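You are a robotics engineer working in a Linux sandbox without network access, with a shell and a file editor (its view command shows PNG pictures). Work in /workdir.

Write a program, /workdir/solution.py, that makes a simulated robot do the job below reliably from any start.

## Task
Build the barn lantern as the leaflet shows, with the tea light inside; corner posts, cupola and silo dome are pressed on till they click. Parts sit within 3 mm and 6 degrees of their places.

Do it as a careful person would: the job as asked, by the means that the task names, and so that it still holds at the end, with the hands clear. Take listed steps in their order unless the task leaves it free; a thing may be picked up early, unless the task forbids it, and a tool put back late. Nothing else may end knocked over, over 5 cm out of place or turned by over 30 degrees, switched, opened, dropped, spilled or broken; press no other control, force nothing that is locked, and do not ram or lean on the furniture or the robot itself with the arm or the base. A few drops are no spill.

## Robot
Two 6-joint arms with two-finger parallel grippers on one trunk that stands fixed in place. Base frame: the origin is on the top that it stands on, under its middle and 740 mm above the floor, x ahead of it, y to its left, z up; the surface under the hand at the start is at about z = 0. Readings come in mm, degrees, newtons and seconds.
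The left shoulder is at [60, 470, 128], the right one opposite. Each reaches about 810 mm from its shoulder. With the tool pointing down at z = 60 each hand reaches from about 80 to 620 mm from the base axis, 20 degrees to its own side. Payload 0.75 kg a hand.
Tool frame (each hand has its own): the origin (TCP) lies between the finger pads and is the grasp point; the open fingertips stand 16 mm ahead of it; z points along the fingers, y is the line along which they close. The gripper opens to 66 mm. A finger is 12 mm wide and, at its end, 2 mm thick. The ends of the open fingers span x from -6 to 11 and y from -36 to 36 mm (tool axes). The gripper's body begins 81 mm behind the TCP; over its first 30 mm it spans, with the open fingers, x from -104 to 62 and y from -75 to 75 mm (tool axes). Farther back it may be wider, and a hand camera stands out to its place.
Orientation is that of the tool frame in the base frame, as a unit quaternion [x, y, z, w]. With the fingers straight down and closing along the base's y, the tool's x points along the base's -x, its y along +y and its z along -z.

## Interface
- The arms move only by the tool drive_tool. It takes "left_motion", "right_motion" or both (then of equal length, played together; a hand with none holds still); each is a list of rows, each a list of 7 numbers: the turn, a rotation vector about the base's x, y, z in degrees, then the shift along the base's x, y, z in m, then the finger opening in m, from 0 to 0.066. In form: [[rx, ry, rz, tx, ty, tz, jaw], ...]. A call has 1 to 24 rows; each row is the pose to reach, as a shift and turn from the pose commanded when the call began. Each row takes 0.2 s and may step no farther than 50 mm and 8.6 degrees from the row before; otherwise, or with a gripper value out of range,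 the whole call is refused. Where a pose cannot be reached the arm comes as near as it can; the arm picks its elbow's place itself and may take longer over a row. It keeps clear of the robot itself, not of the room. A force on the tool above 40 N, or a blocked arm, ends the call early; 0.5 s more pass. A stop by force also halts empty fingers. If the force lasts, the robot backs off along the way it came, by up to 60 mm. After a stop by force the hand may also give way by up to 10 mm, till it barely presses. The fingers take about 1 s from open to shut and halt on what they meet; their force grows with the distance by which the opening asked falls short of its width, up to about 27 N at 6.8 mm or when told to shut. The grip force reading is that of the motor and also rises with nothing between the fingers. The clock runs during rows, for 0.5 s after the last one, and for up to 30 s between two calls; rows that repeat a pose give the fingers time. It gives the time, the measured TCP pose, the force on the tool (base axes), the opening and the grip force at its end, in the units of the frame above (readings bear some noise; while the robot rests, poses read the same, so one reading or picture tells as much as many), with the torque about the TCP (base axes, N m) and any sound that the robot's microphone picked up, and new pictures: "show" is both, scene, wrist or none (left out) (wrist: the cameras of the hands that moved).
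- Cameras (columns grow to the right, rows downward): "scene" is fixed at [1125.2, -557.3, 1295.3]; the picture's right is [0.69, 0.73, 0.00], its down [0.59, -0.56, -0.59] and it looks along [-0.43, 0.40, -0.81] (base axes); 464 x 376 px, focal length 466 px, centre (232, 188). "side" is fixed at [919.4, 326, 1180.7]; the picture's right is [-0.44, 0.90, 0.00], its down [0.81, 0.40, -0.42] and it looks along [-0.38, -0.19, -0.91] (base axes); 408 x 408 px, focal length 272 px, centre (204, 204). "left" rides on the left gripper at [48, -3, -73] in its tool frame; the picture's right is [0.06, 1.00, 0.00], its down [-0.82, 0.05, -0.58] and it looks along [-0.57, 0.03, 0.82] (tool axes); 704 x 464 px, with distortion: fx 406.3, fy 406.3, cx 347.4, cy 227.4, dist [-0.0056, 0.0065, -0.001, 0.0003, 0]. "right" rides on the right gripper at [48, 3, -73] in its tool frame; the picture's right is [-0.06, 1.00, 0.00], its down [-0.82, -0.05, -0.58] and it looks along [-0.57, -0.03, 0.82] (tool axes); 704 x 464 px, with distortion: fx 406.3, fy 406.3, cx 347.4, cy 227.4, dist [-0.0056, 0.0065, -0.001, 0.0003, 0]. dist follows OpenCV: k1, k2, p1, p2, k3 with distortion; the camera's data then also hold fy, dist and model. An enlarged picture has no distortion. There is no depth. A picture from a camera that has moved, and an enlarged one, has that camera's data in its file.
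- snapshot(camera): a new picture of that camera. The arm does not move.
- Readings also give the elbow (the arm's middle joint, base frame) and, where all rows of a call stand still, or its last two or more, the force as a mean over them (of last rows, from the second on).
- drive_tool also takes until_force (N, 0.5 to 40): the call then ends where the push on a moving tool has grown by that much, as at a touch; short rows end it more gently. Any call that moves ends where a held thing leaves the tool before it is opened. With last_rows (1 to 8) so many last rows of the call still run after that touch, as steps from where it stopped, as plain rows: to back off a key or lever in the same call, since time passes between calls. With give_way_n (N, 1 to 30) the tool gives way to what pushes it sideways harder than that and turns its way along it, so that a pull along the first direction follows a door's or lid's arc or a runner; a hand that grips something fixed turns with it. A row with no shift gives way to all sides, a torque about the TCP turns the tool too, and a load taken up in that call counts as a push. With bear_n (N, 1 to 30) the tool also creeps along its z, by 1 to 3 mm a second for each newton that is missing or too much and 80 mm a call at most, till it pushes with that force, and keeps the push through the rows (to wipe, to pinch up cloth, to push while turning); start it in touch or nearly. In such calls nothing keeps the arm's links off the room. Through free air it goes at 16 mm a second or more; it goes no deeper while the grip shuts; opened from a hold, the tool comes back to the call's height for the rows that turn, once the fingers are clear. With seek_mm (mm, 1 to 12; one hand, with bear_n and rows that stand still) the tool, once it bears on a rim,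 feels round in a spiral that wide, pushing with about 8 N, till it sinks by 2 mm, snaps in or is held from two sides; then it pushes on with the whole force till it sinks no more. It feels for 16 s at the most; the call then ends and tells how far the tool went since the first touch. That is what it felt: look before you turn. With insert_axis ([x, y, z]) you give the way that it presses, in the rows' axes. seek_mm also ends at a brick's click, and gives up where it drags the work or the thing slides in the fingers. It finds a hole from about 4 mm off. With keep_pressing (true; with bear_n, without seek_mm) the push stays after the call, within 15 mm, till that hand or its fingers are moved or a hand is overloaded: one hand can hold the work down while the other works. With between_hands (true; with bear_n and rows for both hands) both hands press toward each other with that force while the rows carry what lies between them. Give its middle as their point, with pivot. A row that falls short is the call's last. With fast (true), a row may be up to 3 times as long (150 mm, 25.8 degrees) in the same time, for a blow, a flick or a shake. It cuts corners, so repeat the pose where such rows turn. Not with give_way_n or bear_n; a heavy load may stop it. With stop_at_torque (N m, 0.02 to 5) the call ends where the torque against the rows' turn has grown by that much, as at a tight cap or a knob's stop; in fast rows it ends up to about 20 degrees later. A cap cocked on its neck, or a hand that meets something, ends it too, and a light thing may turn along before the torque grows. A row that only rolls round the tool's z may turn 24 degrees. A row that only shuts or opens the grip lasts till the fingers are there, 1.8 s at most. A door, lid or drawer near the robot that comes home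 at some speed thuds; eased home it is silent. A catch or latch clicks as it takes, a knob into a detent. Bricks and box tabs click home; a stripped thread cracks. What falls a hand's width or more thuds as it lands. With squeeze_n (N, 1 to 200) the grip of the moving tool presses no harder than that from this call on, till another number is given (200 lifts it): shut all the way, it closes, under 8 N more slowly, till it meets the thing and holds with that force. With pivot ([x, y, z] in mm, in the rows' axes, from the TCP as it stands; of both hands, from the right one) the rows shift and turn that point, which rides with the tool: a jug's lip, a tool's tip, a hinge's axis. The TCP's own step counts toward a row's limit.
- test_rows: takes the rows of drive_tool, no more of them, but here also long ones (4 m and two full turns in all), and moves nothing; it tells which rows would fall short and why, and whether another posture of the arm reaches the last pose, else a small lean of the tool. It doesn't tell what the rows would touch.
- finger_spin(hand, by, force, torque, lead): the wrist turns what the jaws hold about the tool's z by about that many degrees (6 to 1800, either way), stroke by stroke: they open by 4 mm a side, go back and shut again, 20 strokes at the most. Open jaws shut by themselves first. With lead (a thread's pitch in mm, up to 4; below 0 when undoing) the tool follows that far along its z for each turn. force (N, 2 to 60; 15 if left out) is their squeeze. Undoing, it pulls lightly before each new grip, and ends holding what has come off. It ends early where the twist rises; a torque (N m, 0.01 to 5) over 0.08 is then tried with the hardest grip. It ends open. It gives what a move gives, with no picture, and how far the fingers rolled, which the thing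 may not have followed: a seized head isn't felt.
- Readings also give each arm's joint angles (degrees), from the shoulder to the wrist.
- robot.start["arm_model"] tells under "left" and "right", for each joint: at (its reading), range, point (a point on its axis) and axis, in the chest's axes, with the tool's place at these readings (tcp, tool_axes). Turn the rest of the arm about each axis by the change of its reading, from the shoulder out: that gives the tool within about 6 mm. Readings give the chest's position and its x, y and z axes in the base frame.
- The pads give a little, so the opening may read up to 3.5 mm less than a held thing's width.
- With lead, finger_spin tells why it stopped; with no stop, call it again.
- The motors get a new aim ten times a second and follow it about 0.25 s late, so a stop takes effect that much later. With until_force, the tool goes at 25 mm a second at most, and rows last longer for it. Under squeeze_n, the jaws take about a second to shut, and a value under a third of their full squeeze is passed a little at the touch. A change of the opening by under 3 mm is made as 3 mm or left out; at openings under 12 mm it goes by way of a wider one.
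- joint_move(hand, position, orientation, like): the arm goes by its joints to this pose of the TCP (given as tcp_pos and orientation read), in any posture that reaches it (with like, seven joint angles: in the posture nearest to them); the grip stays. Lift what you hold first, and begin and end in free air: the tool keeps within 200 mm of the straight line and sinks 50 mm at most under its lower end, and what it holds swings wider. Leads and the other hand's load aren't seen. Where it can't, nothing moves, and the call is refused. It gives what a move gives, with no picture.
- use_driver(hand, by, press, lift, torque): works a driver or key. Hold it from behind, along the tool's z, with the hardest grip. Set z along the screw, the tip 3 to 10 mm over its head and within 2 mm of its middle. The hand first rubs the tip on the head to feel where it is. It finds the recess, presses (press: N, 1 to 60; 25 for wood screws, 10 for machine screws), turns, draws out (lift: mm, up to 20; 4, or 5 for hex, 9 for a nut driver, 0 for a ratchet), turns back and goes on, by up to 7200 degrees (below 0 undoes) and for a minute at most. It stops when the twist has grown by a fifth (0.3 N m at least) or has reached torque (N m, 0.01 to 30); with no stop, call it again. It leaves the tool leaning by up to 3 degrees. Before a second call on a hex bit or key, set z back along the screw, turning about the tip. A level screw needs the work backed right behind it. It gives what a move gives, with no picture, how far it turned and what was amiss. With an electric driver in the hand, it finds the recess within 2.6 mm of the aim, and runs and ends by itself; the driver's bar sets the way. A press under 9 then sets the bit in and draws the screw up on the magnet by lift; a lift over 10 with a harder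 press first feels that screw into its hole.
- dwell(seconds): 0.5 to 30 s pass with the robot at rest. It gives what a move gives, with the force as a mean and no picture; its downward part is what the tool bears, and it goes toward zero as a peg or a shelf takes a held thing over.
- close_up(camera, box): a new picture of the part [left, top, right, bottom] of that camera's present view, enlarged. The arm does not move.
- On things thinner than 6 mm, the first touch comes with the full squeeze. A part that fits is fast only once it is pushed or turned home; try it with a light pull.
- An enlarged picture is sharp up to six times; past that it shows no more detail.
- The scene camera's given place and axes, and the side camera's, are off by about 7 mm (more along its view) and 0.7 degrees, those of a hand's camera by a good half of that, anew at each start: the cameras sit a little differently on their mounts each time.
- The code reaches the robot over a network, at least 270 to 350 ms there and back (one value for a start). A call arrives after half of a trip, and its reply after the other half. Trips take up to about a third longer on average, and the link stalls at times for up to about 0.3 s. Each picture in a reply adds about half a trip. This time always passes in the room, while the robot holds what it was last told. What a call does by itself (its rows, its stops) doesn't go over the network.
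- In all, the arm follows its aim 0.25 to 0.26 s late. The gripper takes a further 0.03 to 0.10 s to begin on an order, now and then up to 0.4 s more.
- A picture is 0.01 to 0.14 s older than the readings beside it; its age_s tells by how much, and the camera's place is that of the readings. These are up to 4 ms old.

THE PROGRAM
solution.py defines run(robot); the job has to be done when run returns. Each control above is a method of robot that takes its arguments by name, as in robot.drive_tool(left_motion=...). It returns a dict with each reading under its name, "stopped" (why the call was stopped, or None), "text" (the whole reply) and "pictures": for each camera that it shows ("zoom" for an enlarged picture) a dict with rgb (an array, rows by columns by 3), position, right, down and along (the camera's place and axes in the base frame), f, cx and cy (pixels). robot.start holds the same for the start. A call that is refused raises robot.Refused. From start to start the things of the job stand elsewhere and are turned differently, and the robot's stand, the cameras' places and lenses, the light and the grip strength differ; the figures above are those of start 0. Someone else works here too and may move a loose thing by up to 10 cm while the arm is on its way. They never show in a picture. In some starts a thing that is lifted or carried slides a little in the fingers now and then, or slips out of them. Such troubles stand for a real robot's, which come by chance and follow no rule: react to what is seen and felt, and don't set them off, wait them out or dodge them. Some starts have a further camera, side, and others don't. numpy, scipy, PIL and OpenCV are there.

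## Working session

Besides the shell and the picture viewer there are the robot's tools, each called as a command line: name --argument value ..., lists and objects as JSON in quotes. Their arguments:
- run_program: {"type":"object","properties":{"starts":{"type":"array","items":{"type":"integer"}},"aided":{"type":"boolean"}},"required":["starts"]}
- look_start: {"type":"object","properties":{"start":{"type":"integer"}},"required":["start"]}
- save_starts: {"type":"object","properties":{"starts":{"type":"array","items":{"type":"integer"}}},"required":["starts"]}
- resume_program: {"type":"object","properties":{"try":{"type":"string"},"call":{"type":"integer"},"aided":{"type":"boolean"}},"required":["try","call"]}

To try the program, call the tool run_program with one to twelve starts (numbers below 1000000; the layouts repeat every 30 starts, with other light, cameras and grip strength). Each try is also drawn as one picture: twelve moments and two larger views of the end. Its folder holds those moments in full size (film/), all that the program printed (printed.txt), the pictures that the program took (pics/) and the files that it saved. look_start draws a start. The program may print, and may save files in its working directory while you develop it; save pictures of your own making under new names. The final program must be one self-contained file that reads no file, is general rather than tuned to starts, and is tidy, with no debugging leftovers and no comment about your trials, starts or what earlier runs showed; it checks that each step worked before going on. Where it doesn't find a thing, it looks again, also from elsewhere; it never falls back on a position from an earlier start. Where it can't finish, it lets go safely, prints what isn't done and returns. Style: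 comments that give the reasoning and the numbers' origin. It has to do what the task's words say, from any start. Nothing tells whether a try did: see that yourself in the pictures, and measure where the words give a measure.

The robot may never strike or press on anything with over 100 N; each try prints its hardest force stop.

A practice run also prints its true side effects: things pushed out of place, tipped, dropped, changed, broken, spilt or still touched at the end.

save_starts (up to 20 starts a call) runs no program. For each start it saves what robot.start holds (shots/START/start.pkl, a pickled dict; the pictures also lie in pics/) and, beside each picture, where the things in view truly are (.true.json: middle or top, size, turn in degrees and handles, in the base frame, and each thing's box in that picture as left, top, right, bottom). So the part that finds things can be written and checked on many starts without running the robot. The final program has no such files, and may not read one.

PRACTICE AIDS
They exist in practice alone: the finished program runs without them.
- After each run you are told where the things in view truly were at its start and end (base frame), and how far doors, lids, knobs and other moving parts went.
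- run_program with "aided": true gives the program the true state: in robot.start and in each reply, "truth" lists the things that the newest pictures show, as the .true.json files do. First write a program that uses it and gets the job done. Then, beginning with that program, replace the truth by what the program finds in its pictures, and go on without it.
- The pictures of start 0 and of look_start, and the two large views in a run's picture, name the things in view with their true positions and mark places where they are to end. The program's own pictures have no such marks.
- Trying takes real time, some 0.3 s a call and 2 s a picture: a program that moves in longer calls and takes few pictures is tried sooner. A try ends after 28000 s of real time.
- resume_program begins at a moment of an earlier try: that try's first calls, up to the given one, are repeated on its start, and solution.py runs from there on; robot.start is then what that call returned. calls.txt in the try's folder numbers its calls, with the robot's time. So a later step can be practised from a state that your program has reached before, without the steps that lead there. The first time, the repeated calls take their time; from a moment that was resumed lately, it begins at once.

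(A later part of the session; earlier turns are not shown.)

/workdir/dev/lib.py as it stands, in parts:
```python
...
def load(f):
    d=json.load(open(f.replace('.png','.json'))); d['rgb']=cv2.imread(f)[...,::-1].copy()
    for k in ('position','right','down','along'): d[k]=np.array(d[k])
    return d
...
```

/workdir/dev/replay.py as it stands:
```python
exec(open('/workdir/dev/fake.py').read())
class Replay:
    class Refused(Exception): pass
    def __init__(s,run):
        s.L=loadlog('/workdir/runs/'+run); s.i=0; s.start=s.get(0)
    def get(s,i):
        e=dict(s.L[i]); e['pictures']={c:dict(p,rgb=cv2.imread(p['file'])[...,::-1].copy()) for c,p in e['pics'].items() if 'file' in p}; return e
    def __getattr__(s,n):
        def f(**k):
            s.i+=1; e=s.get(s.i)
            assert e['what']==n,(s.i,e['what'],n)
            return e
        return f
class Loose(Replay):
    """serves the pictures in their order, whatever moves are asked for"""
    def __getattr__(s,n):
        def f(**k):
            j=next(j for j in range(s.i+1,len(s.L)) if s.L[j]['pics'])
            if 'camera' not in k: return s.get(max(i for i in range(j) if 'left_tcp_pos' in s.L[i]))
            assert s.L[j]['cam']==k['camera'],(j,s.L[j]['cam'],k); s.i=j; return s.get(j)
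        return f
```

View /workdir/runs/030_start20/film.png

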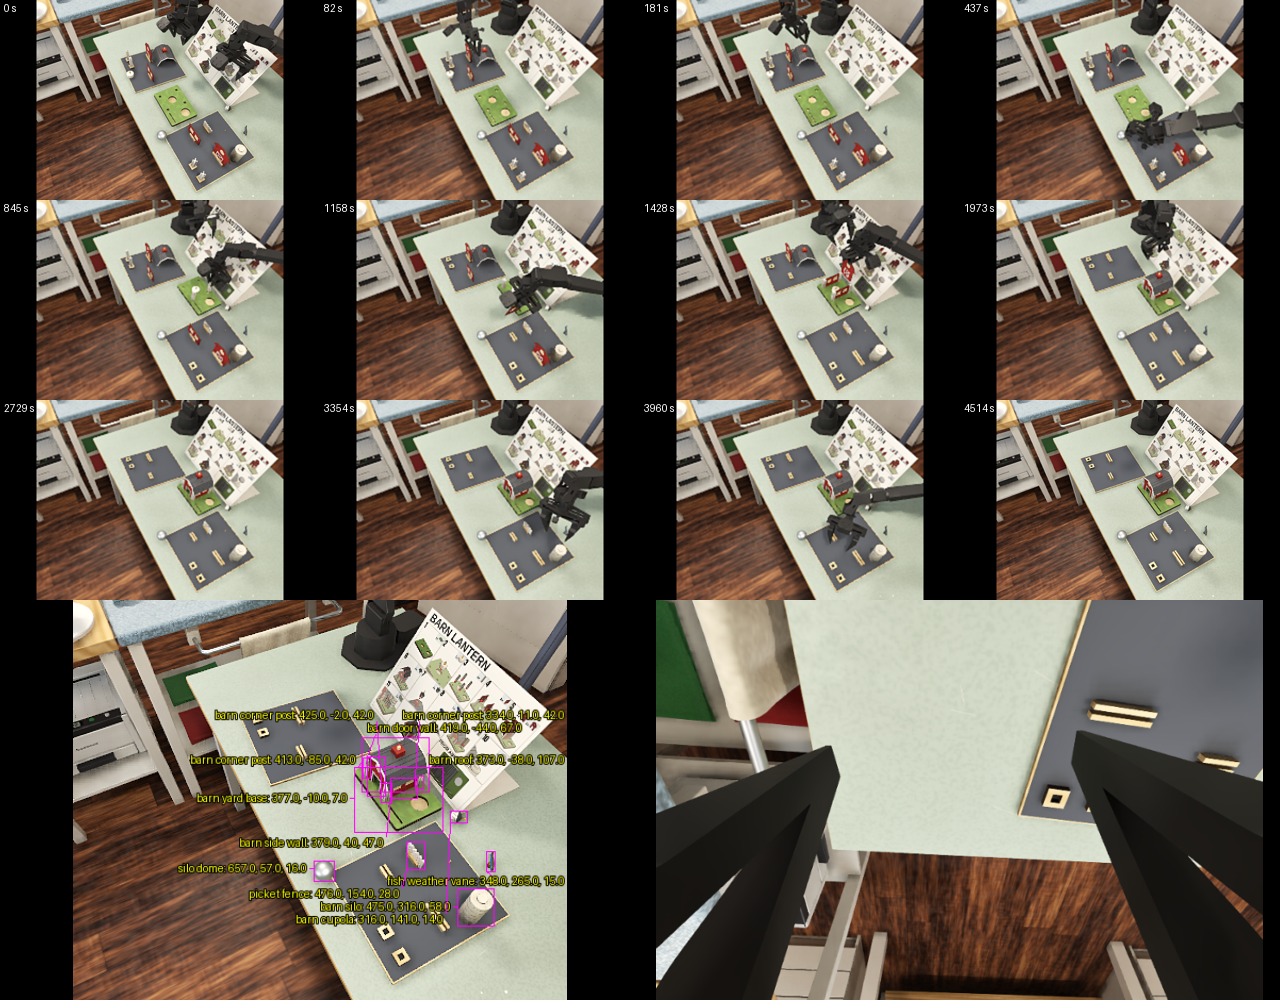

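```bash
cd /workdir; ls runs/030_start20 runs/030_start20/pics | head -30; ls runs/030_start20/pics | wc -l; head -5 runs/030_start20/calls.txt | cut -c1-250; cat dev/views.py; cat dev/loc.py; cat dev/cache.py
```

```text
runs/030_start20:
calls.txt
film
film.png
pics
printed.txt
solution.py

runs/030_start20/pics:
000_left.json
000_left.png
000_right.json
000_right.png
000_scene.json
000_scene.png
000_side.json
000_side.png
007_scene.json
007_scene.png
008_zoom.json
008_zoom.png
009_zoom.json
009_zoom.png
010_zoom.json
010_zoom.png
011_zoom.json
011_zoom.png
015_right.json
015_right.png
016_left.json
1602
1 4.2 s drive_tool
2 5.2 s joint_move
3 10.3 s drive_tool
4 11.3 s joint_move
5 11.6 s snapshot
# B,r=at(run,call): bench as at the last STEP before the call; view(B,r,i): the View of log entry i
exec(open('/workdir/dev/replay.py').read())
_h=open('/workdir/dev/hook.py').read(); exec(_h[_h.index('def restore'):_h.index('def b_fill')])
def at(run,call=0):
    r=Replay(run); B=Builder(r); S=pickle.load(open(f'/workdir/runs/{run}/states.pkl','rb')); S=S[max([k for k in S if k<=call] or [min(S)])]
    for d in S['hands']:
        if np.ndim(d['root'])==1: d['root']=pose(d['root'])
    restore(B,S); return B,r
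def view(B,r,i):
    e=r.get(i); p=list(e['pictures'].values())[0]
    for h in B.bench.hands: h.read([x for x in r.L[:i] if h.name+'_tcp_pos' in x][-1])
    if e['cam']=='scene': return View(p,B.eyes.scene.lens.camera,B.bench.screens())
    h=[h for h in B.bench.hands if h.name==e['cam']][0]; h.camera.take=lambda *a:p; return h.look()[0]
def true_of(r,name,i=99999): return [t for e in r.L[:i] for t in (e.get('truth') or []) if name in t['name']][-1]
import sys,resource
exec(open('/workdir/dev/views.py').read())
def load(run):
    B,views=pickle.load(open(f'/workdir/data/loc_{run}.pkl','rb'))
    for v in views: v.smooth=cv2.GaussianBlur(v.rgb.astype(np.float32),(0,0),0.8)
    for p in B.bench.parts: p.kind=KIT[p.name]; p.shape=p.kind.shape
    return B,views,B.bench.hands[0].robot
Replay.__setstate__=lambda s,d:s.__dict__.update(d)
def err(B,r,p):
    T=[np.array(t['centre']) for e in r.L for t in e.get('truth') or [] if NAMES.get(t['name'])==p.name]
    return min(np.linalg.norm(p.middle-B.bench.base.middle+true_of(r,'base',5)['centre']-t) for t in T) if T else -1
if __name__=='__main__' and not os.environ.get('LIB'):
  for run in sys.argv[1:]:
    B,views,r=load(run); out=[]
    for p in sorted(B.bench.parts,key=lambda p:-p.shape.radius):
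        if not p.known:
            t=time.process_time(); x=B.eyes.locate(p,views,(470,0),(280,620)); e=err(B,r,p)
            out.append('%s %.2f %.0fs%s'%(p.name[:4],x,time.process_time()-t,' BAD%.0f'%e if e>4 else '')+' t%.0f'%angle_between(p.world[:3,2],UP))
    print(run,'|'.join(out),'%dMB'%(resource.getrusage(0).ru_maxrss//1000),flush=True)
    for v in views: v.maps={}; v.smooth=None

# pickles the builder and the survey views at the first locate
import sys,resource
exec(open('/workdir/dev/views.py').read())
class Done(Exception): pass
def g(s,p,views,*a):
    for v in views: v.maps={}; v.smooth=None
    r.L=[{k:e.get(k) for k in ('truth',)} for e in r.L[:r.i+1]]
    pickle.dump((B,views),open(f'/workdir/data/loc_{run}.pkl','wb')); raise Done
Eyes.locate=g
for run in sys.argv[1:]:
    t=time.process_time(); r=Loose(run); B=Builder(r)
    try: B.eyes.take_stock()
    except Done: print(run,'ok',[p.name for p in B.bench.parts if not p.known and not p.kind.stands],end=' ')
    except Exception as e: print(run,repr(e)[:100],end=' ')
    print('%.0fs %dMB'%(time.process_time()-t,resource.getrusage(0).ru_maxrss//1000),flush=True)
```

```bash
cd /workdir && cat dev/replay.py; sed -n 80,140p dev/hook.py; cat runs/030_start20/pics/015_right.json | head -c 600; cat src/04_fit.py
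```

```text
exec(open('/workdir/dev/fake.py').read())
class Replay:
    class Refused(Exception): pass
    def __init__(s,run):
        s.L=loadlog('/workdir/runs/'+run); s.i=0; s.start=s.get(0)
    def get(s,i):
        e=dict(s.L[i]); e['pictures']={c:dict(p,rgb=cv2.imread(p['file'])[...,::-1].copy()) for c,p in e['pics'].items() if 'file' in p}; return e
    def __getattr__(s,n):
        def f(**k):
            s.i+=1; e=s.get(s.i)
            assert e['what']==n,(s.i,e['what'],n)
            return e
        return f
class Loose(Replay):
    """serves the pictures in their order, whatever moves are asked for"""
    def __getattr__(s,n):
        def f(**k):
            j=next(j for j in range(s.i+1,len(s.L)) if s.L[j]['pics'])
            if 'camera' not in k: return s.get(max(i for i in range(j) if 'left_tcp_pos' in s.L[i]))
            assert s.L[j]['cam']==k['camera'],(j,s.L[j]['cam'],k); s.i=j; return s.get(j)
        return f
    for h,d in zip(b.hands,S['hands']):
        for k,v in d.items(): setattr(h,k,v)
        h.mount.local=d['m']; h.frame.local=h.tool
    B.eyes.scene.lens.camera.local=S['scene']
    for t,(T,k) in zip((b.base,b.leaflet,*b.trays.values(),*b.parts),S['things']): t.put(T); t.known=k
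    for x,i in zip(b.seats,S['seats']):
        if i is not None: x.clicked=i[1]; x.fill(b.parts[i[0]])
def b_fill(s,seats,*a):
    if s.eyes.ready: R.states[len(R.log)-1+R.n0]=pickle.loads(pickle.dumps(state(s))); note('STEP',seats[0].name,len(seats)); R.save()
wrap_method(Builder,'look_round',b_fill); wrap_method(Eyes,'take_stock',None,lambda s,r,c:b_fill(BB[0],s.bench.next_seats())); BB=[]; wrap_method(Builder,'__init__',lambda s,*a:BB.append(s))
wrap_method(Eyes,'calibrate',None,lambda s,r,c:note('CAL',r,MISS[0].round(1)))
MISS=[np.zeros(1)]
wrap_method(Eyes,'solve_arms',None,lambda s,r,c,*a:MISS.__setitem__(0,r))
def a_tray(s,r,c,tray):
    if not np.allclose(c,tray.world):
        t=[t for t in R.truth if 'tray' in t['name']]
        t=min(t,key=lambda t:np.linalg.norm(tray.middle[:2]-np.array(t['centre'])[:2])) if t else None
        note('TRAY',untwist(inv(c)@tray.world).round(1),'err now',(tray.middle-t['centre']).round(1) if t else '-','ag',float(SH[-1]) if SH else 0.)
        overlay('tray',[r],[tray],s.bench.things())
wrap_method(Eyes,'check_tray',lambda s,t:t.world,a_tray)
wrap_method(Builder,'aim_at',None,lambda s,r,c,h,p:note('  aim',p.name,(apply(r,p.shape.middle)-p.middle).round(1),'pts %d %.2f'%AIM[0]))
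AIM=[(0,0)]
_refuted=refuted
def refuted(rep,*b,**k):
    if k.get('below')==0.5: n,h=tally(rep,b); AIM[0]=(n,h/n)
    return _refuted(rep,*b,**k)
wrap_method(Eyes,'seek',lambda s,p:note('SEEK',p.name))
wrap_method(Builder,'press_home',lambda s,x:note('PRESS',x.name))
wrap_method(Builder,'confirm',None,lambda s,r,c,h,p,x,**k:note('DONE',p.name,'clicked' if x.clicked else untwist(inv(x.home)@x.local).round(1)))
wrap_method(Builder,'finish',None,lambda s,r,c:_print('seats',sum(x.done for x in s.bench.seats),'setbacks',sum('Setback' in l for l in LINES)))
_print=print
def print(*a):
    note('PRINT',*a)
_run=run
def run(robot):
    global R
    R=Rec(robot)
    if RESUME:
        SS=pickle.loads(zlib.decompress(base64.b64decode(RESUME)))
        n0,S=min(SS,key=lambda x:abs(x[1]['clock']-robot.start['clock']))
        R.n0=n0; st=dict(S['start']); st['pictures']={c:dict(p,rgb=np.zeros(p['shape'],'u1')) for c,p in st['pictures'].items()}; R.start=st
        _init=Builder.__init__
        def init(B,r): _init(B,r); restore(B,S)
        Builder.__init__=init
    R.start0=R.start
    try: _run(R)
    except KeyboardInterrupt: pass
    except Exception as e: note('EXC',*[f.name+':'+f.line[:50] for f in traceback.extract_tb(e.__traceback__)[-4:] if f.name!='g'],repr(e)); _print('EXC',repr(e))
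    finally: R.save(); _print('MB',__import__('resource').getrusage(0).ru_maxrss//1024,'cpu %.0f wall %.0f'%(time.process_time(),R.log[-1]['wall']-R.log[0]['wall']))
{"position": [282.8, -515.1, 353.2], "right": [0.0589, 0.9983, 0.0007], "down": [0.8158, -0.0486, 0.5763], "along": [0.5753, -0.0334, -0.8172], "f": 406.3, "cx": 347.4, "cy": 227.4, "fy": 406.3, "dist": [-0.0056, 0.0065, -0.001, 0.0003, 0], "model": "radial", "age_s": 0.021}

# ----------------------------------------------------------------------------
# Vision: poses are fitted so that the shapes' lines lie on the pictures' edges
# ----------------------------------------------------------------------------

class Frame:
    """A pose in its parent's frame. With a shape it is a body that can be seen and touched."""

    def __init__(self, local, parent=None, shape=None, grow=-0.15):
        self.local, self.parent, self.shape = local, parent, shape
        self.grow = grow  # how much larger it counts, where it hides things or is to be kept clear of

    @property
    def world(self):
        return self.local if self.parent is None else self.parent.world @ self.local

    def put(self, world, parent=None):
        self.parent = parent
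        self.local = world if parent is None else inv(parent.world) @ world

    def chain(self):
        return [self] + (self.parent.chain() if self.parent else [])

    @property
    def middle(self):
        return apply(self.world, self.shape.middle)


def camera_pose(picture):
    axes = np.c_[picture["right"], picture["down"], picture["along"]]
    return pose(picture["position"], Rotation.from_matrix(axes).as_matrix())


def unhidden(points, eyes, bodies, own=None):
    """Which points have none of these bodies between them and their eye."""
    eyes, free = np.broadcast_to(eyes, points.shape), np.ones(len(points), bool)
    for body in dict.fromkeys(bodies):
        back, grow = inv(body.world), -0.15 if body is own else body.grow
        free[free] = ~body.shape.hides(apply(back, points[free]), apply(back, eyes[free]), grow)
    return free


class View:
    """A picture, the frame of its camera, and the robot's pieces that stood in the way."""
    BINS = 8

    def __init__(self, picture, camera, screens=()):
        self.picture, self.camera, self.screens = picture, camera, list(screens)
        self.rgb = np.asarray(picture["rgb"])
        self.f = np.array([picture["f"], picture.get("fy", picture["f"])], float)
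        self.centre = np.array([picture["cx"], picture["cy"]]) - 0.5  # array index of the axis
        self.dist = np.array(picture["dist"], float) if picture.get("dist") is not None else None
        self.size = np.array(self.rgb.shape[1::-1])
        self.smooth = cv2.GaussianBlur(self.rgb.astype(np.float32), (0, 0), 0.8)
        self.maps = {}

    @property
    def eye(self):
        return self.camera.world[:3, 3]

    def pixels(self, P):
        """Pixels of points given in the camera's frame."""
        xy = P[..., :2] / np.maximum(P[..., 2:], 1.0)
        if self.dist is not None:
            k1, k2, p1, p2, k3 = self.dist
            x, y = np.clip(xy[..., 0], -2, 2), np.clip(xy[..., 1], -2, 2)
            r2 = x * x + y * y
            xy = xy * (1 + r2 * (k1 + r2 * (k2 + r2 * k3)))[..., None] + np.stack(
                [2 * p1 * x * y + p2 * (r2 + 2 * x * x), p1 * (r2 + 2 * y * y) + 2 * p2 * x * y], -1)
        return xy * self.f + self.centre

    def project(self, points):
        return self.pixels(apply(inv(self.camera.world), points))

    def on_plane(self, pixels, z):
        """Where the rays of these pixels meet the level plane at z."""
        T = self.camera.world
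        xy = (np.asarray(pixels, float).reshape(-1, 2) - self.centre) / self.f
        rays = np.c_[xy, np.ones(len(xy))] @ T[:3, :3].T
        return T[:3, 3] + rays * ((z - T[2, 3]) / np.minimum(rays[:, 2:], -0.02))

    def inside(self, uv, margin=2):
        return ((uv > margin) & (uv < self.size - 1 - margin)).all(-1)

    def scale(self, point):
        """Pixels for each millimetre at that point."""
        return self.f[0] / max(apply(inv(self.camera.world), point)[2], 20)

    def shows(self, points, bodies):
        shown = self.inside(self.project(points), 8)
        shown[shown] = unhidden(points[shown], self.eye, [*bodies, *self.screens])
        return shown

    def outline(self, body, bodies, spacing=5.0, limit=500):
        """Points on the body's visible lines (own frame), their pixels and normals in the picture.

        With None for bodies, nothing but the body itself hides any, not even the picture's edge.
        """
        T = inv(self.camera.world) @ body.world
        L = body.shape.lines
        sight = unit(inv(T)[:3, 3] - (L[:, :3] + L[:, 3:6]) / 2)
        f1, f2 = (sight * L[:, 6:9]).sum(1), (sight * L[:, 9:12]).sum(1)
        L = L[(f1 * f2 < 0) | ((L[:, 12] > 0) & (np.maximum(f1, f2) > 0.1))]
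        a, b = apply(T, L[:, :3]), apply(T, L[:, 3:6])
        length = np.linalg.norm(self.pixels(a) - self.pixels(b), axis=1) * (np.minimum(a[:, 2], b[:, 2]) > 15)
        ends = np.r_[0, np.cumsum(length)]
        s = np.arange(spacing / 2, ends[-1], max(spacing, ends[-1] / (8 * limit)))
        i = np.searchsorted(ends, s, "right") - 1
        along = L[i, 3:6] - L[i, :3]
        P = L[i, :3] + along * ((s - ends[i]) / length[i])[:, None]
        uv = self.pixels(apply(T, P))
        keep = np.flatnonzero(self.inside(uv) | (bodies is None))
        keep = keep[::len(keep) // (2 * limit) + 1]
        hiders = [body] if bodies is None else [body, *bodies, *self.screens]
        keep = keep[unhidden(apply(body.world, P[keep]), self.eye, hiders, body)]
        P, uv = P[keep], uv[keep]
        t = unit(self.pixels(apply(T, P + 0.1 * unit(along[keep]))) - uv)
        return P, uv, t[:, ::-1] * (1, -1)

    def edges_across(self, uv, normals, reach):
        """The strongest edges on each search line: offsets in pixels, and strengths from 0 to 1."""
        steps = np.arange(-reach - 2, reach + 3, dtype=float)
        tangents = normals[:, ::-1] * (1, -1)
        profile = 0
        for side in (-1.5, 0, 1.5):
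            at = ((uv + side * tangents)[:, None] + steps[:, None] * normals[:, None]).astype(np.float32)
            profile = profile + cv2.remap(self.smooth, at, None, cv2.INTER_LINEAR, borderMode=cv2.BORDER_REPLICATE) / 3
        slope = np.linalg.norm(profile[:, 2:] - profile[:, :-2], axis=2) / 2
        before, mid, after = slope[:, :-2], slope[:, 1:-1], slope[:, 2:]
        peak = (mid >= before) & (mid > after)
        offset = steps[2:-2] + 0.5 * (before - after) / np.minimum(before - 2 * mid + after, -1e-6) * peak
        # Grain gives slopes up to about 2 grey levels a pixel; from 10 on an edge is beyond doubt.
        strength = np.clip(mid - 1.5, 0, None) * peak
        best = np.argsort(-strength, axis=1)[:, :6]
        strength = np.take_along_axis(strength, best, 1)
        return np.take_along_axis(offset, best, 1), strength / (strength + 4)

    def edge_maps(self, slack):
        """For each direction of a normal, how much of such an edge lies within slack pixels, in per cent.

        Returns the maps, and how many pixels lie between their entries.
        """
        stride = (slack + 1) // 2
        if slack not in self.maps:
            gx, gy = (cv2.Sobel(self.smooth, cv2.CV_32F, *d, scale=1 / 8) for d in ((1, 0), (0, 1)))
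            xx, xy, yy = (cv2.GaussianBlur((a * b).sum(2), (0, 0), 0.7) for a, b in ((gx, gx), (gx, gy), (gy, gy)))
            maps = []
            for a in np.arange(self.BINS) * np.pi / self.BINS:
                c, s = np.float32(np.cos(a)), np.float32(np.sin(a))
                across = np.sqrt(np.abs(c * c * xx + 2 * c * s * xy + s * s * yy))
                along = np.sqrt(np.abs(s * s * xx - 2 * c * s * xy + c * c * yy))
                g = np.clip(across - 2 * along - 0.8, 0, None)
                g = cv2.dilate(g / (g + 4), np.ones((2 * slack - 1,) * 2, np.uint8))
                # Amid clutter an edge is met by chance, so it counts for less there.
                g = cv2.GaussianBlur(g, (0, 0), 0.6 * slack) - 0.6 * cv2.blur(g, (8 * slack + 9,) * 2)
                maps.append(np.pad(np.int8(100 * g[::stride, ::stride][1:-1, 1:-1]), 1))
            self.maps[slack] = np.array(maps)
        return self.maps[slack], stride

    def tinted(self, points, hue):
        """Which points are seen within about 7 mm of a strong colour with this hue, in degrees."""
        h, s, v = cv2.split(cv2.cvtColor(self.smooth / 255, cv2.COLOR_RGB2HSV))
        mask = np.uint8((np.abs(wrap(h - hue)) < 22) & (s > 0.4) & (v > 0.12))
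        mask = cv2.dilate(mask, np.ones((int(14 * self.scale(self.on_plane(self.size / 2, 0)[0])) + 1,) * 2, np.uint8))
        columns, rows = np.clip(self.project(points), 0, self.size - 1).astype(int).T
        return mask[rows, columns] > 0

    def bins(self, normals):
        return np.round(np.arctan2(normals[:, 1], normals[:, 0]) * self.BINS / np.pi).astype(int) % self.BINS


def coloured(views, points, hue, share, bodies):
    """Which points have this hue in more than that share of the views that show them."""
    tints = np.array([view.tinted(points, hue) for view in views])
    some = tints.any(0)
    some[some] = sum(view.shows(points[some], bodies) * (tint[some] - share) for view, tint in zip(views, tints)) > 0
    return some


def scan(views, body, T, shifts, slack, bodies=None, shown=None):
    """How well the body's lines lie within slack mm of edges, at pose T plus each shift.

    Over small shifts the bodies hide the same lines; else shown tells for each view and shift whether it is in sight.
    """
    total, count = np.zeros(len(shifts)), np.full(len(shifts), 15.0 * len(views) ** 0.5)
    for view, there in zip(views, shown or np.ones((len(views), len(shifts)), bool)):
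        if there.any():
            ghost = Frame(pose(shifts[there].mean(0)) @ T, None, body.shape)
            P, _, normals = view.outline(ghost, bodies, 3, 60 if shown else 150)
            maps, stride = view.edge_maps(int(np.clip(round(slack * view.scale(ghost.middle)), 1, 8)))
            C, (height, width), centre = view.camera.world, maps.shape[1:], np.float32(view.centre / stride + 0.5)
            near = np.float32(apply(inv(C) @ T, P)) + np.float32(shifts[there] @ C[:3, :3])[:, None]
            depth = np.maximum(near[..., 2], 10) / np.float32(view.f[0] / stride)
            u = np.clip((near[..., 0] / depth + centre[0]).astype(int), 0, width - 1)
            v = np.clip((near[..., 1] / depth + centre[1]).astype(int), 0, height - 1)
            total[there] += maps.take((view.bins(normals) * height + v) * width + u).sum(1) / 100
            count[there] += len(P)
    return total / count


def fit(views, seen, free, bodies=(), slack=(3.0, 1.0)):
    """Moves the free frames until the seen bodies' lines lie on edges in all views.

    free maps each frame to how well it is known: six deviations (mm, degrees) about its own axes.
    slack gives for each round how far, in mm, a line may lie from its edge. Every point weighs all
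    edges near it, ever more narrowly, so that shadows and clutter lose their pull.
    Returns for each seen body and view the number of points, and the share that lie on an edge.
    """
    column = {f: slice(6 * i, 6 * i + 6) for i, f in enumerate(free)}
    start = {f: f.local.copy() for f in free}
    # Sizes are known only to some tenths of a millimetre, so a small thing's size says little about its distance.
    swell = np.zeros(len(seen))
    prior = 1 / np.r_[np.ravel(list(free.values())), [0.3 / body.shape.radius ** 1.15 for body in seen]] ** 2
    report = {}
    for reach_mm in slack:
        sets = []
        for view, (k, body) in itertools.product(views, enumerate(seen)):
            P, uv, normals = view.outline(body, bodies)
            report[body, view] = (0, 0.0)
            if len(P) >= 4:
                reach = int(np.clip(reach_mm * view.scale(body.middle), 3, 60))
                offsets, strengths = view.edges_across(uv, normals, reach)
                sets.append((view, k, P, normals, (uv * normals).sum(1)[:, None] + offsets, strengths, reach))
        for step in range(7):
            H = np.diag(prior)
            g = -prior * np.concatenate([untwist(inv(start[f]) @ f.local) for f in free] + [swell])
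            for view, k, P, normals, edges, strengths, reach in sets:
                body, C = seen[k], view.camera.world
                W = apply(body.world, P + swell[k] * (P - body.shape.middle))
                Pc = apply(inv(C), W)
                miss = edges - (view.pixels(Pc) * normals).sum(1)[:, None]
                width = max(0.9, 0.15 * view.f[0] / Pc[0, 2], reach * 0.6 ** (step + 1))
                like = strengths * np.exp(-0.5 * (miss / width) ** 2)
                share = like / (like.sum(1, keepdims=True) + 0.12)
                weight = share.sum(1)
                error = (share * miss).sum(1) / (weight + 1e-9)
                # Neighbouring points err alike, hence the extra 1.5 pixels.
                weight = weight / (width + 1.5) ** 2
                n = normals * view.f / Pc[:, 2:]
                pull = np.c_[n, -(n * Pc[:, :2]).sum(1) / Pc[:, 2]] @ C[:3, :3].T
                J = np.zeros((len(P), len(prior)))
                J[:, k - len(seen)] = (pull * (W - body.middle)).sum(1)
                for sign, frame in ((1, body), (-1, view.camera)):
                    for f in set(frame.chain()) & set(free):
                        F = f.world
                        J[:, column[f]] += sign * np.c_[pull @ F[:3, :3],
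                                                        np.radians(np.cross(W - F[:3, 3], pull)) @ F[:3, :3]]
                H += J.T @ (J * weight[:, None])
                g += J.T @ (weight * error)
                near = np.abs(miss) < max(1.6, 0.25 * view.f[0] / Pc[0, 2])
                report[body, view] = (len(P), float(((strengths > 0.15) & near).any(1).mean()))
            change = np.linalg.solve(H, g)
            swell += change[-len(seen):]
            for f in free:
                f.local = f.local @ twist(change[column[f]])
    return report


def tally(report, bodies):
    counts = np.array([v for (body, _), v in report.items() if body in bodies] + [(6, 0.0)])
    return counts[:, 0].sum(), counts.prod(1).sum()


def agreement(report, *bodies):
    """The share of the bodies' lines that fit found on edges; few points count for less."""
    points, hits = tally(report, bodies)
    return hits / points


def refuted(report, *bodies, below=0.45):
    """Whether enough of the bodies should have been in sight to say that they are not there."""
    points, hits = tally(report, bodies)
    return points > 60 and hits < below * points


def cameras_of(views):
    """The hands' cameras as free frames, with the play that the calibration leaves them."""
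    return {view.camera.parent: (0.6, 0.6, 0.6, 0.2, 0.2, 0.2) for view in views if view.camera.parent}


def refit(views, body, T, play, bodies, slack):
    """Fits the body from pose T on, with play given in the table's axes. Returns agreement and pose."""
    pivot = Frame(pose(apply(T, body.shape.middle)))
    ghost = Frame(inv(pivot.world) @ T, pivot, body.shape)
    cameras = {frame: frame.local for frame in cameras_of(views)}
    report = fit(views, [ghost], {pivot: play, **cameras_of(views)}, [b for b in bodies if b is not body], slack)
    for frame in cameras:  # this is only a trial
        frame.local = cameras[frame]
    return agreement(report, ghost), ghost.world


Match = collections.namedtuple("Match", "sharpness agreement pose")


def search(views, body, turns, places, play, bodies, slack, tile=130.0, tries=6):
    """Tries the body with each turn at each place, fits the likeliest and returns them, best first."""
    hints, others = [], [b for b in bodies if b is not body]
    tiles = np.floor((places[:, :2] - places[:, :2].min(0)) / tile) @ (1, 1000)
    for here in (places[tiles == t] for t in np.unique(tiles)):
        sight = {"bodies": others}
        if np.ptp(places, axis=0).max() > 45:
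            big = body.shape.radius > 100  # then enough of it shows even if its middle is hidden
            sight = {"shown": [view.shows(here + apply(turns[0], body.shape.middle), others) | big for view in views]}
        for R in turns:
            scores = scan(views, body, R, here, slack, **sight)
            hints.append((scores.max(), pose(here[scores.argmax()]) @ R))
    matches, tried = [], []
    for _, T in sorted(hints, key=lambda hint: -hint[0]):
        corners = apply(T, body.shape.corners)
        if len(tried) < tries and all(np.abs(corners - other).max() > 4 * slack for other in tried):
            tried.append(corners)
            share, T = refit(views, body, T, play, bodies, (2 * slack, slack, slack / 2))
            matches.append(Match(scan(views, body, T, np.zeros((1, 3)), 0, others)[0], share, T))
    return sorted(matches, key=lambda match: -match.sharpness * match.agreement)
```

```bash
cd /workdir && cat > tmp/c20.py <<'E'
import json,glob,cv2,numpy as np,sys
run=sys.argv[1]; P=np.array(eval(sys.argv[2]),float); a,b=int(sys.argv[3]),int(sys.argv[4])
ims=[]
for f in sorted(glob.glob(f'runs/{run}/pics/*.json'),key=lambda f:int(f.split('/')[-1].split('_')[0])):
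    n=int(f.split('/')[-1].split('_')[0])
    if not a<=n<=b: continue
    j=json.load(open(f)); d=P-j['position']; z=d@j['along']
    if z<50: continue
    u,v=j['cx']+j['f']*(d@j['right'])/z,j['cy']+j['f']*(d@j['down'])/z
    im=cv2.imread(f[:-4]+'png')
    if not(0<u<im.shape[1] and 0<v<im.shape[0]): continue
    s=j['f']/z; M=np.array([[1,0,-u],[0,1,-v]])*1.6/s+[[0,0,120],[0,0,120]]
    c=cv2.warpAffine(im,M,(240,240),flags=cv2.INTER_CUBIC); cv2.putText(c,f.split('/')[-1][:-5]+' %.1f'%s,(2,12),0,0.4,(255,0,255)); ims.append(c)
ims=ims[:20]
while len(ims)%5: ims.append(ims[0]*0)
cv2.imwrite('tmp/c20.png',np.vstack([np.hstack(ims[i:i+5]) for i in range(0,len(ims),5)]))
E
python3 tmp/c20.py 030_start20 "(316,141,14)" 60 250
```

```text
(no output)
```

View /workdir/tmp/c20.png

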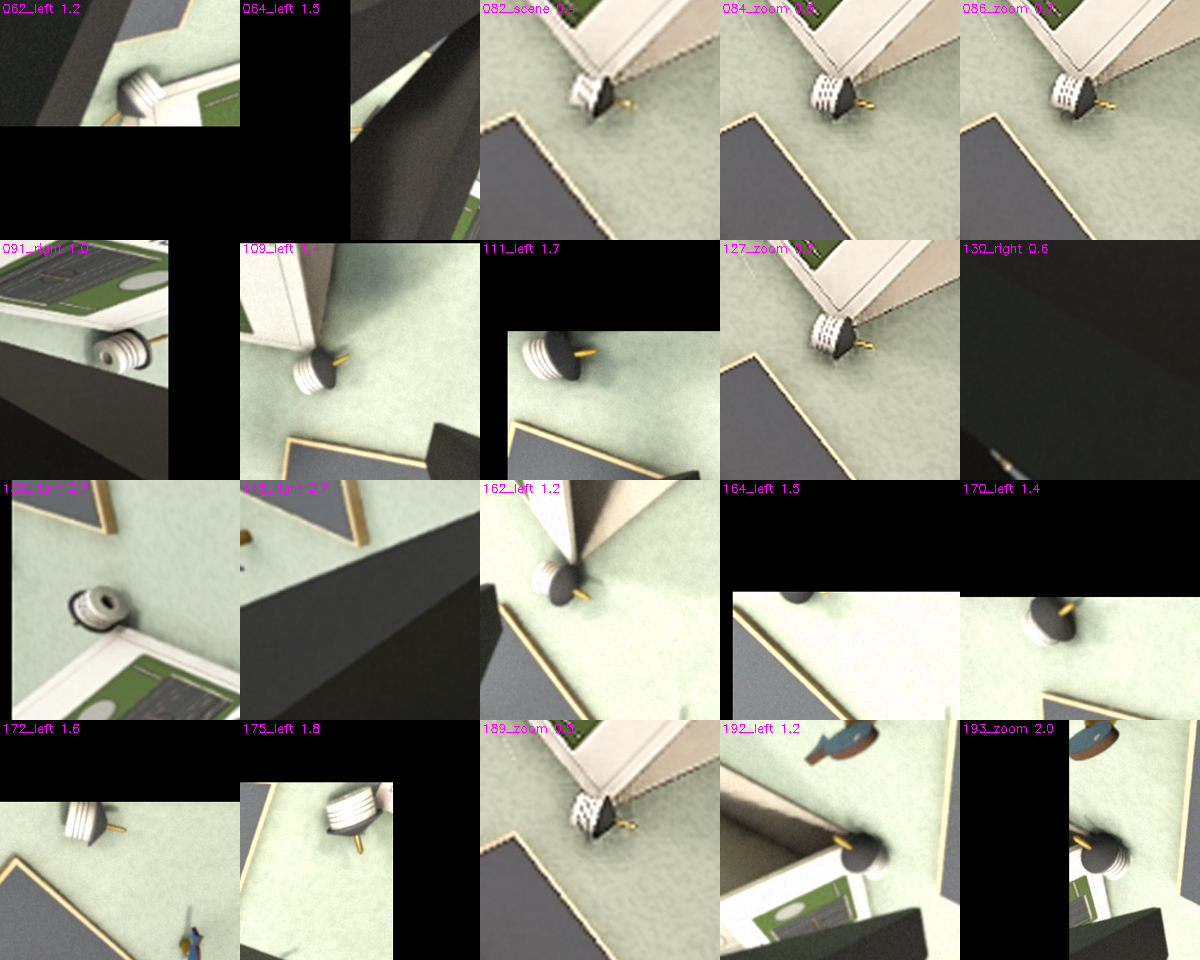

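save_starts --starts '[20,21,22,23,24,25,26,27,28,29]'

```text
shots/20: start.pkl, pics/000_scene.true.json, pics/000_right.true.json, pics/000_left.true.json, pics/000_side.true.json
shots/21: start.pkl, pics/000_scene.true.json, pics/000_right.true.json, pics/000_left.true.json, pics/000_side.true.json
shots/22: start.pkl, pics/000_scene.true.json, pics/000_right.true.json, pics/000_left.true.json, pics/000_side.true.json
shots/23: start.pkl, pics/000_scene.true.json, pics/000_right.true.json, pics/000_left.true.json, pics/000_side.true.json
shots/24: start.pkl, pics/000_scene.true.json, pics/000_right.true.json, pics/000_left.true.json, pics/000_side.true.json
shots/25: start.pkl, pics/000_scene.true.json, pics/000_right.true.json, pics/000_left.true.json, pics/000_side.true.json
shots/26: start.pkl, pics/000_scene.true.json, pics/000_right.true.json, pics/000_left.true.json, pics/000_side.true.json
shots/27: start.pkl, pics/000_scene.true.json, pics/000_right.true.json, pics/000_left.true.json, pics/000_side.true.json
shots/28: start.pkl, pics/000_scene.true.json, pics/000_right.true.json, pics/000_left.true.json, pics/000_side.true.json
shots/29: start.pkl, pics/000_scene.true.json, pics/000_right.true.json, pics/000_left.true.json, pics/000_side.true.json
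```

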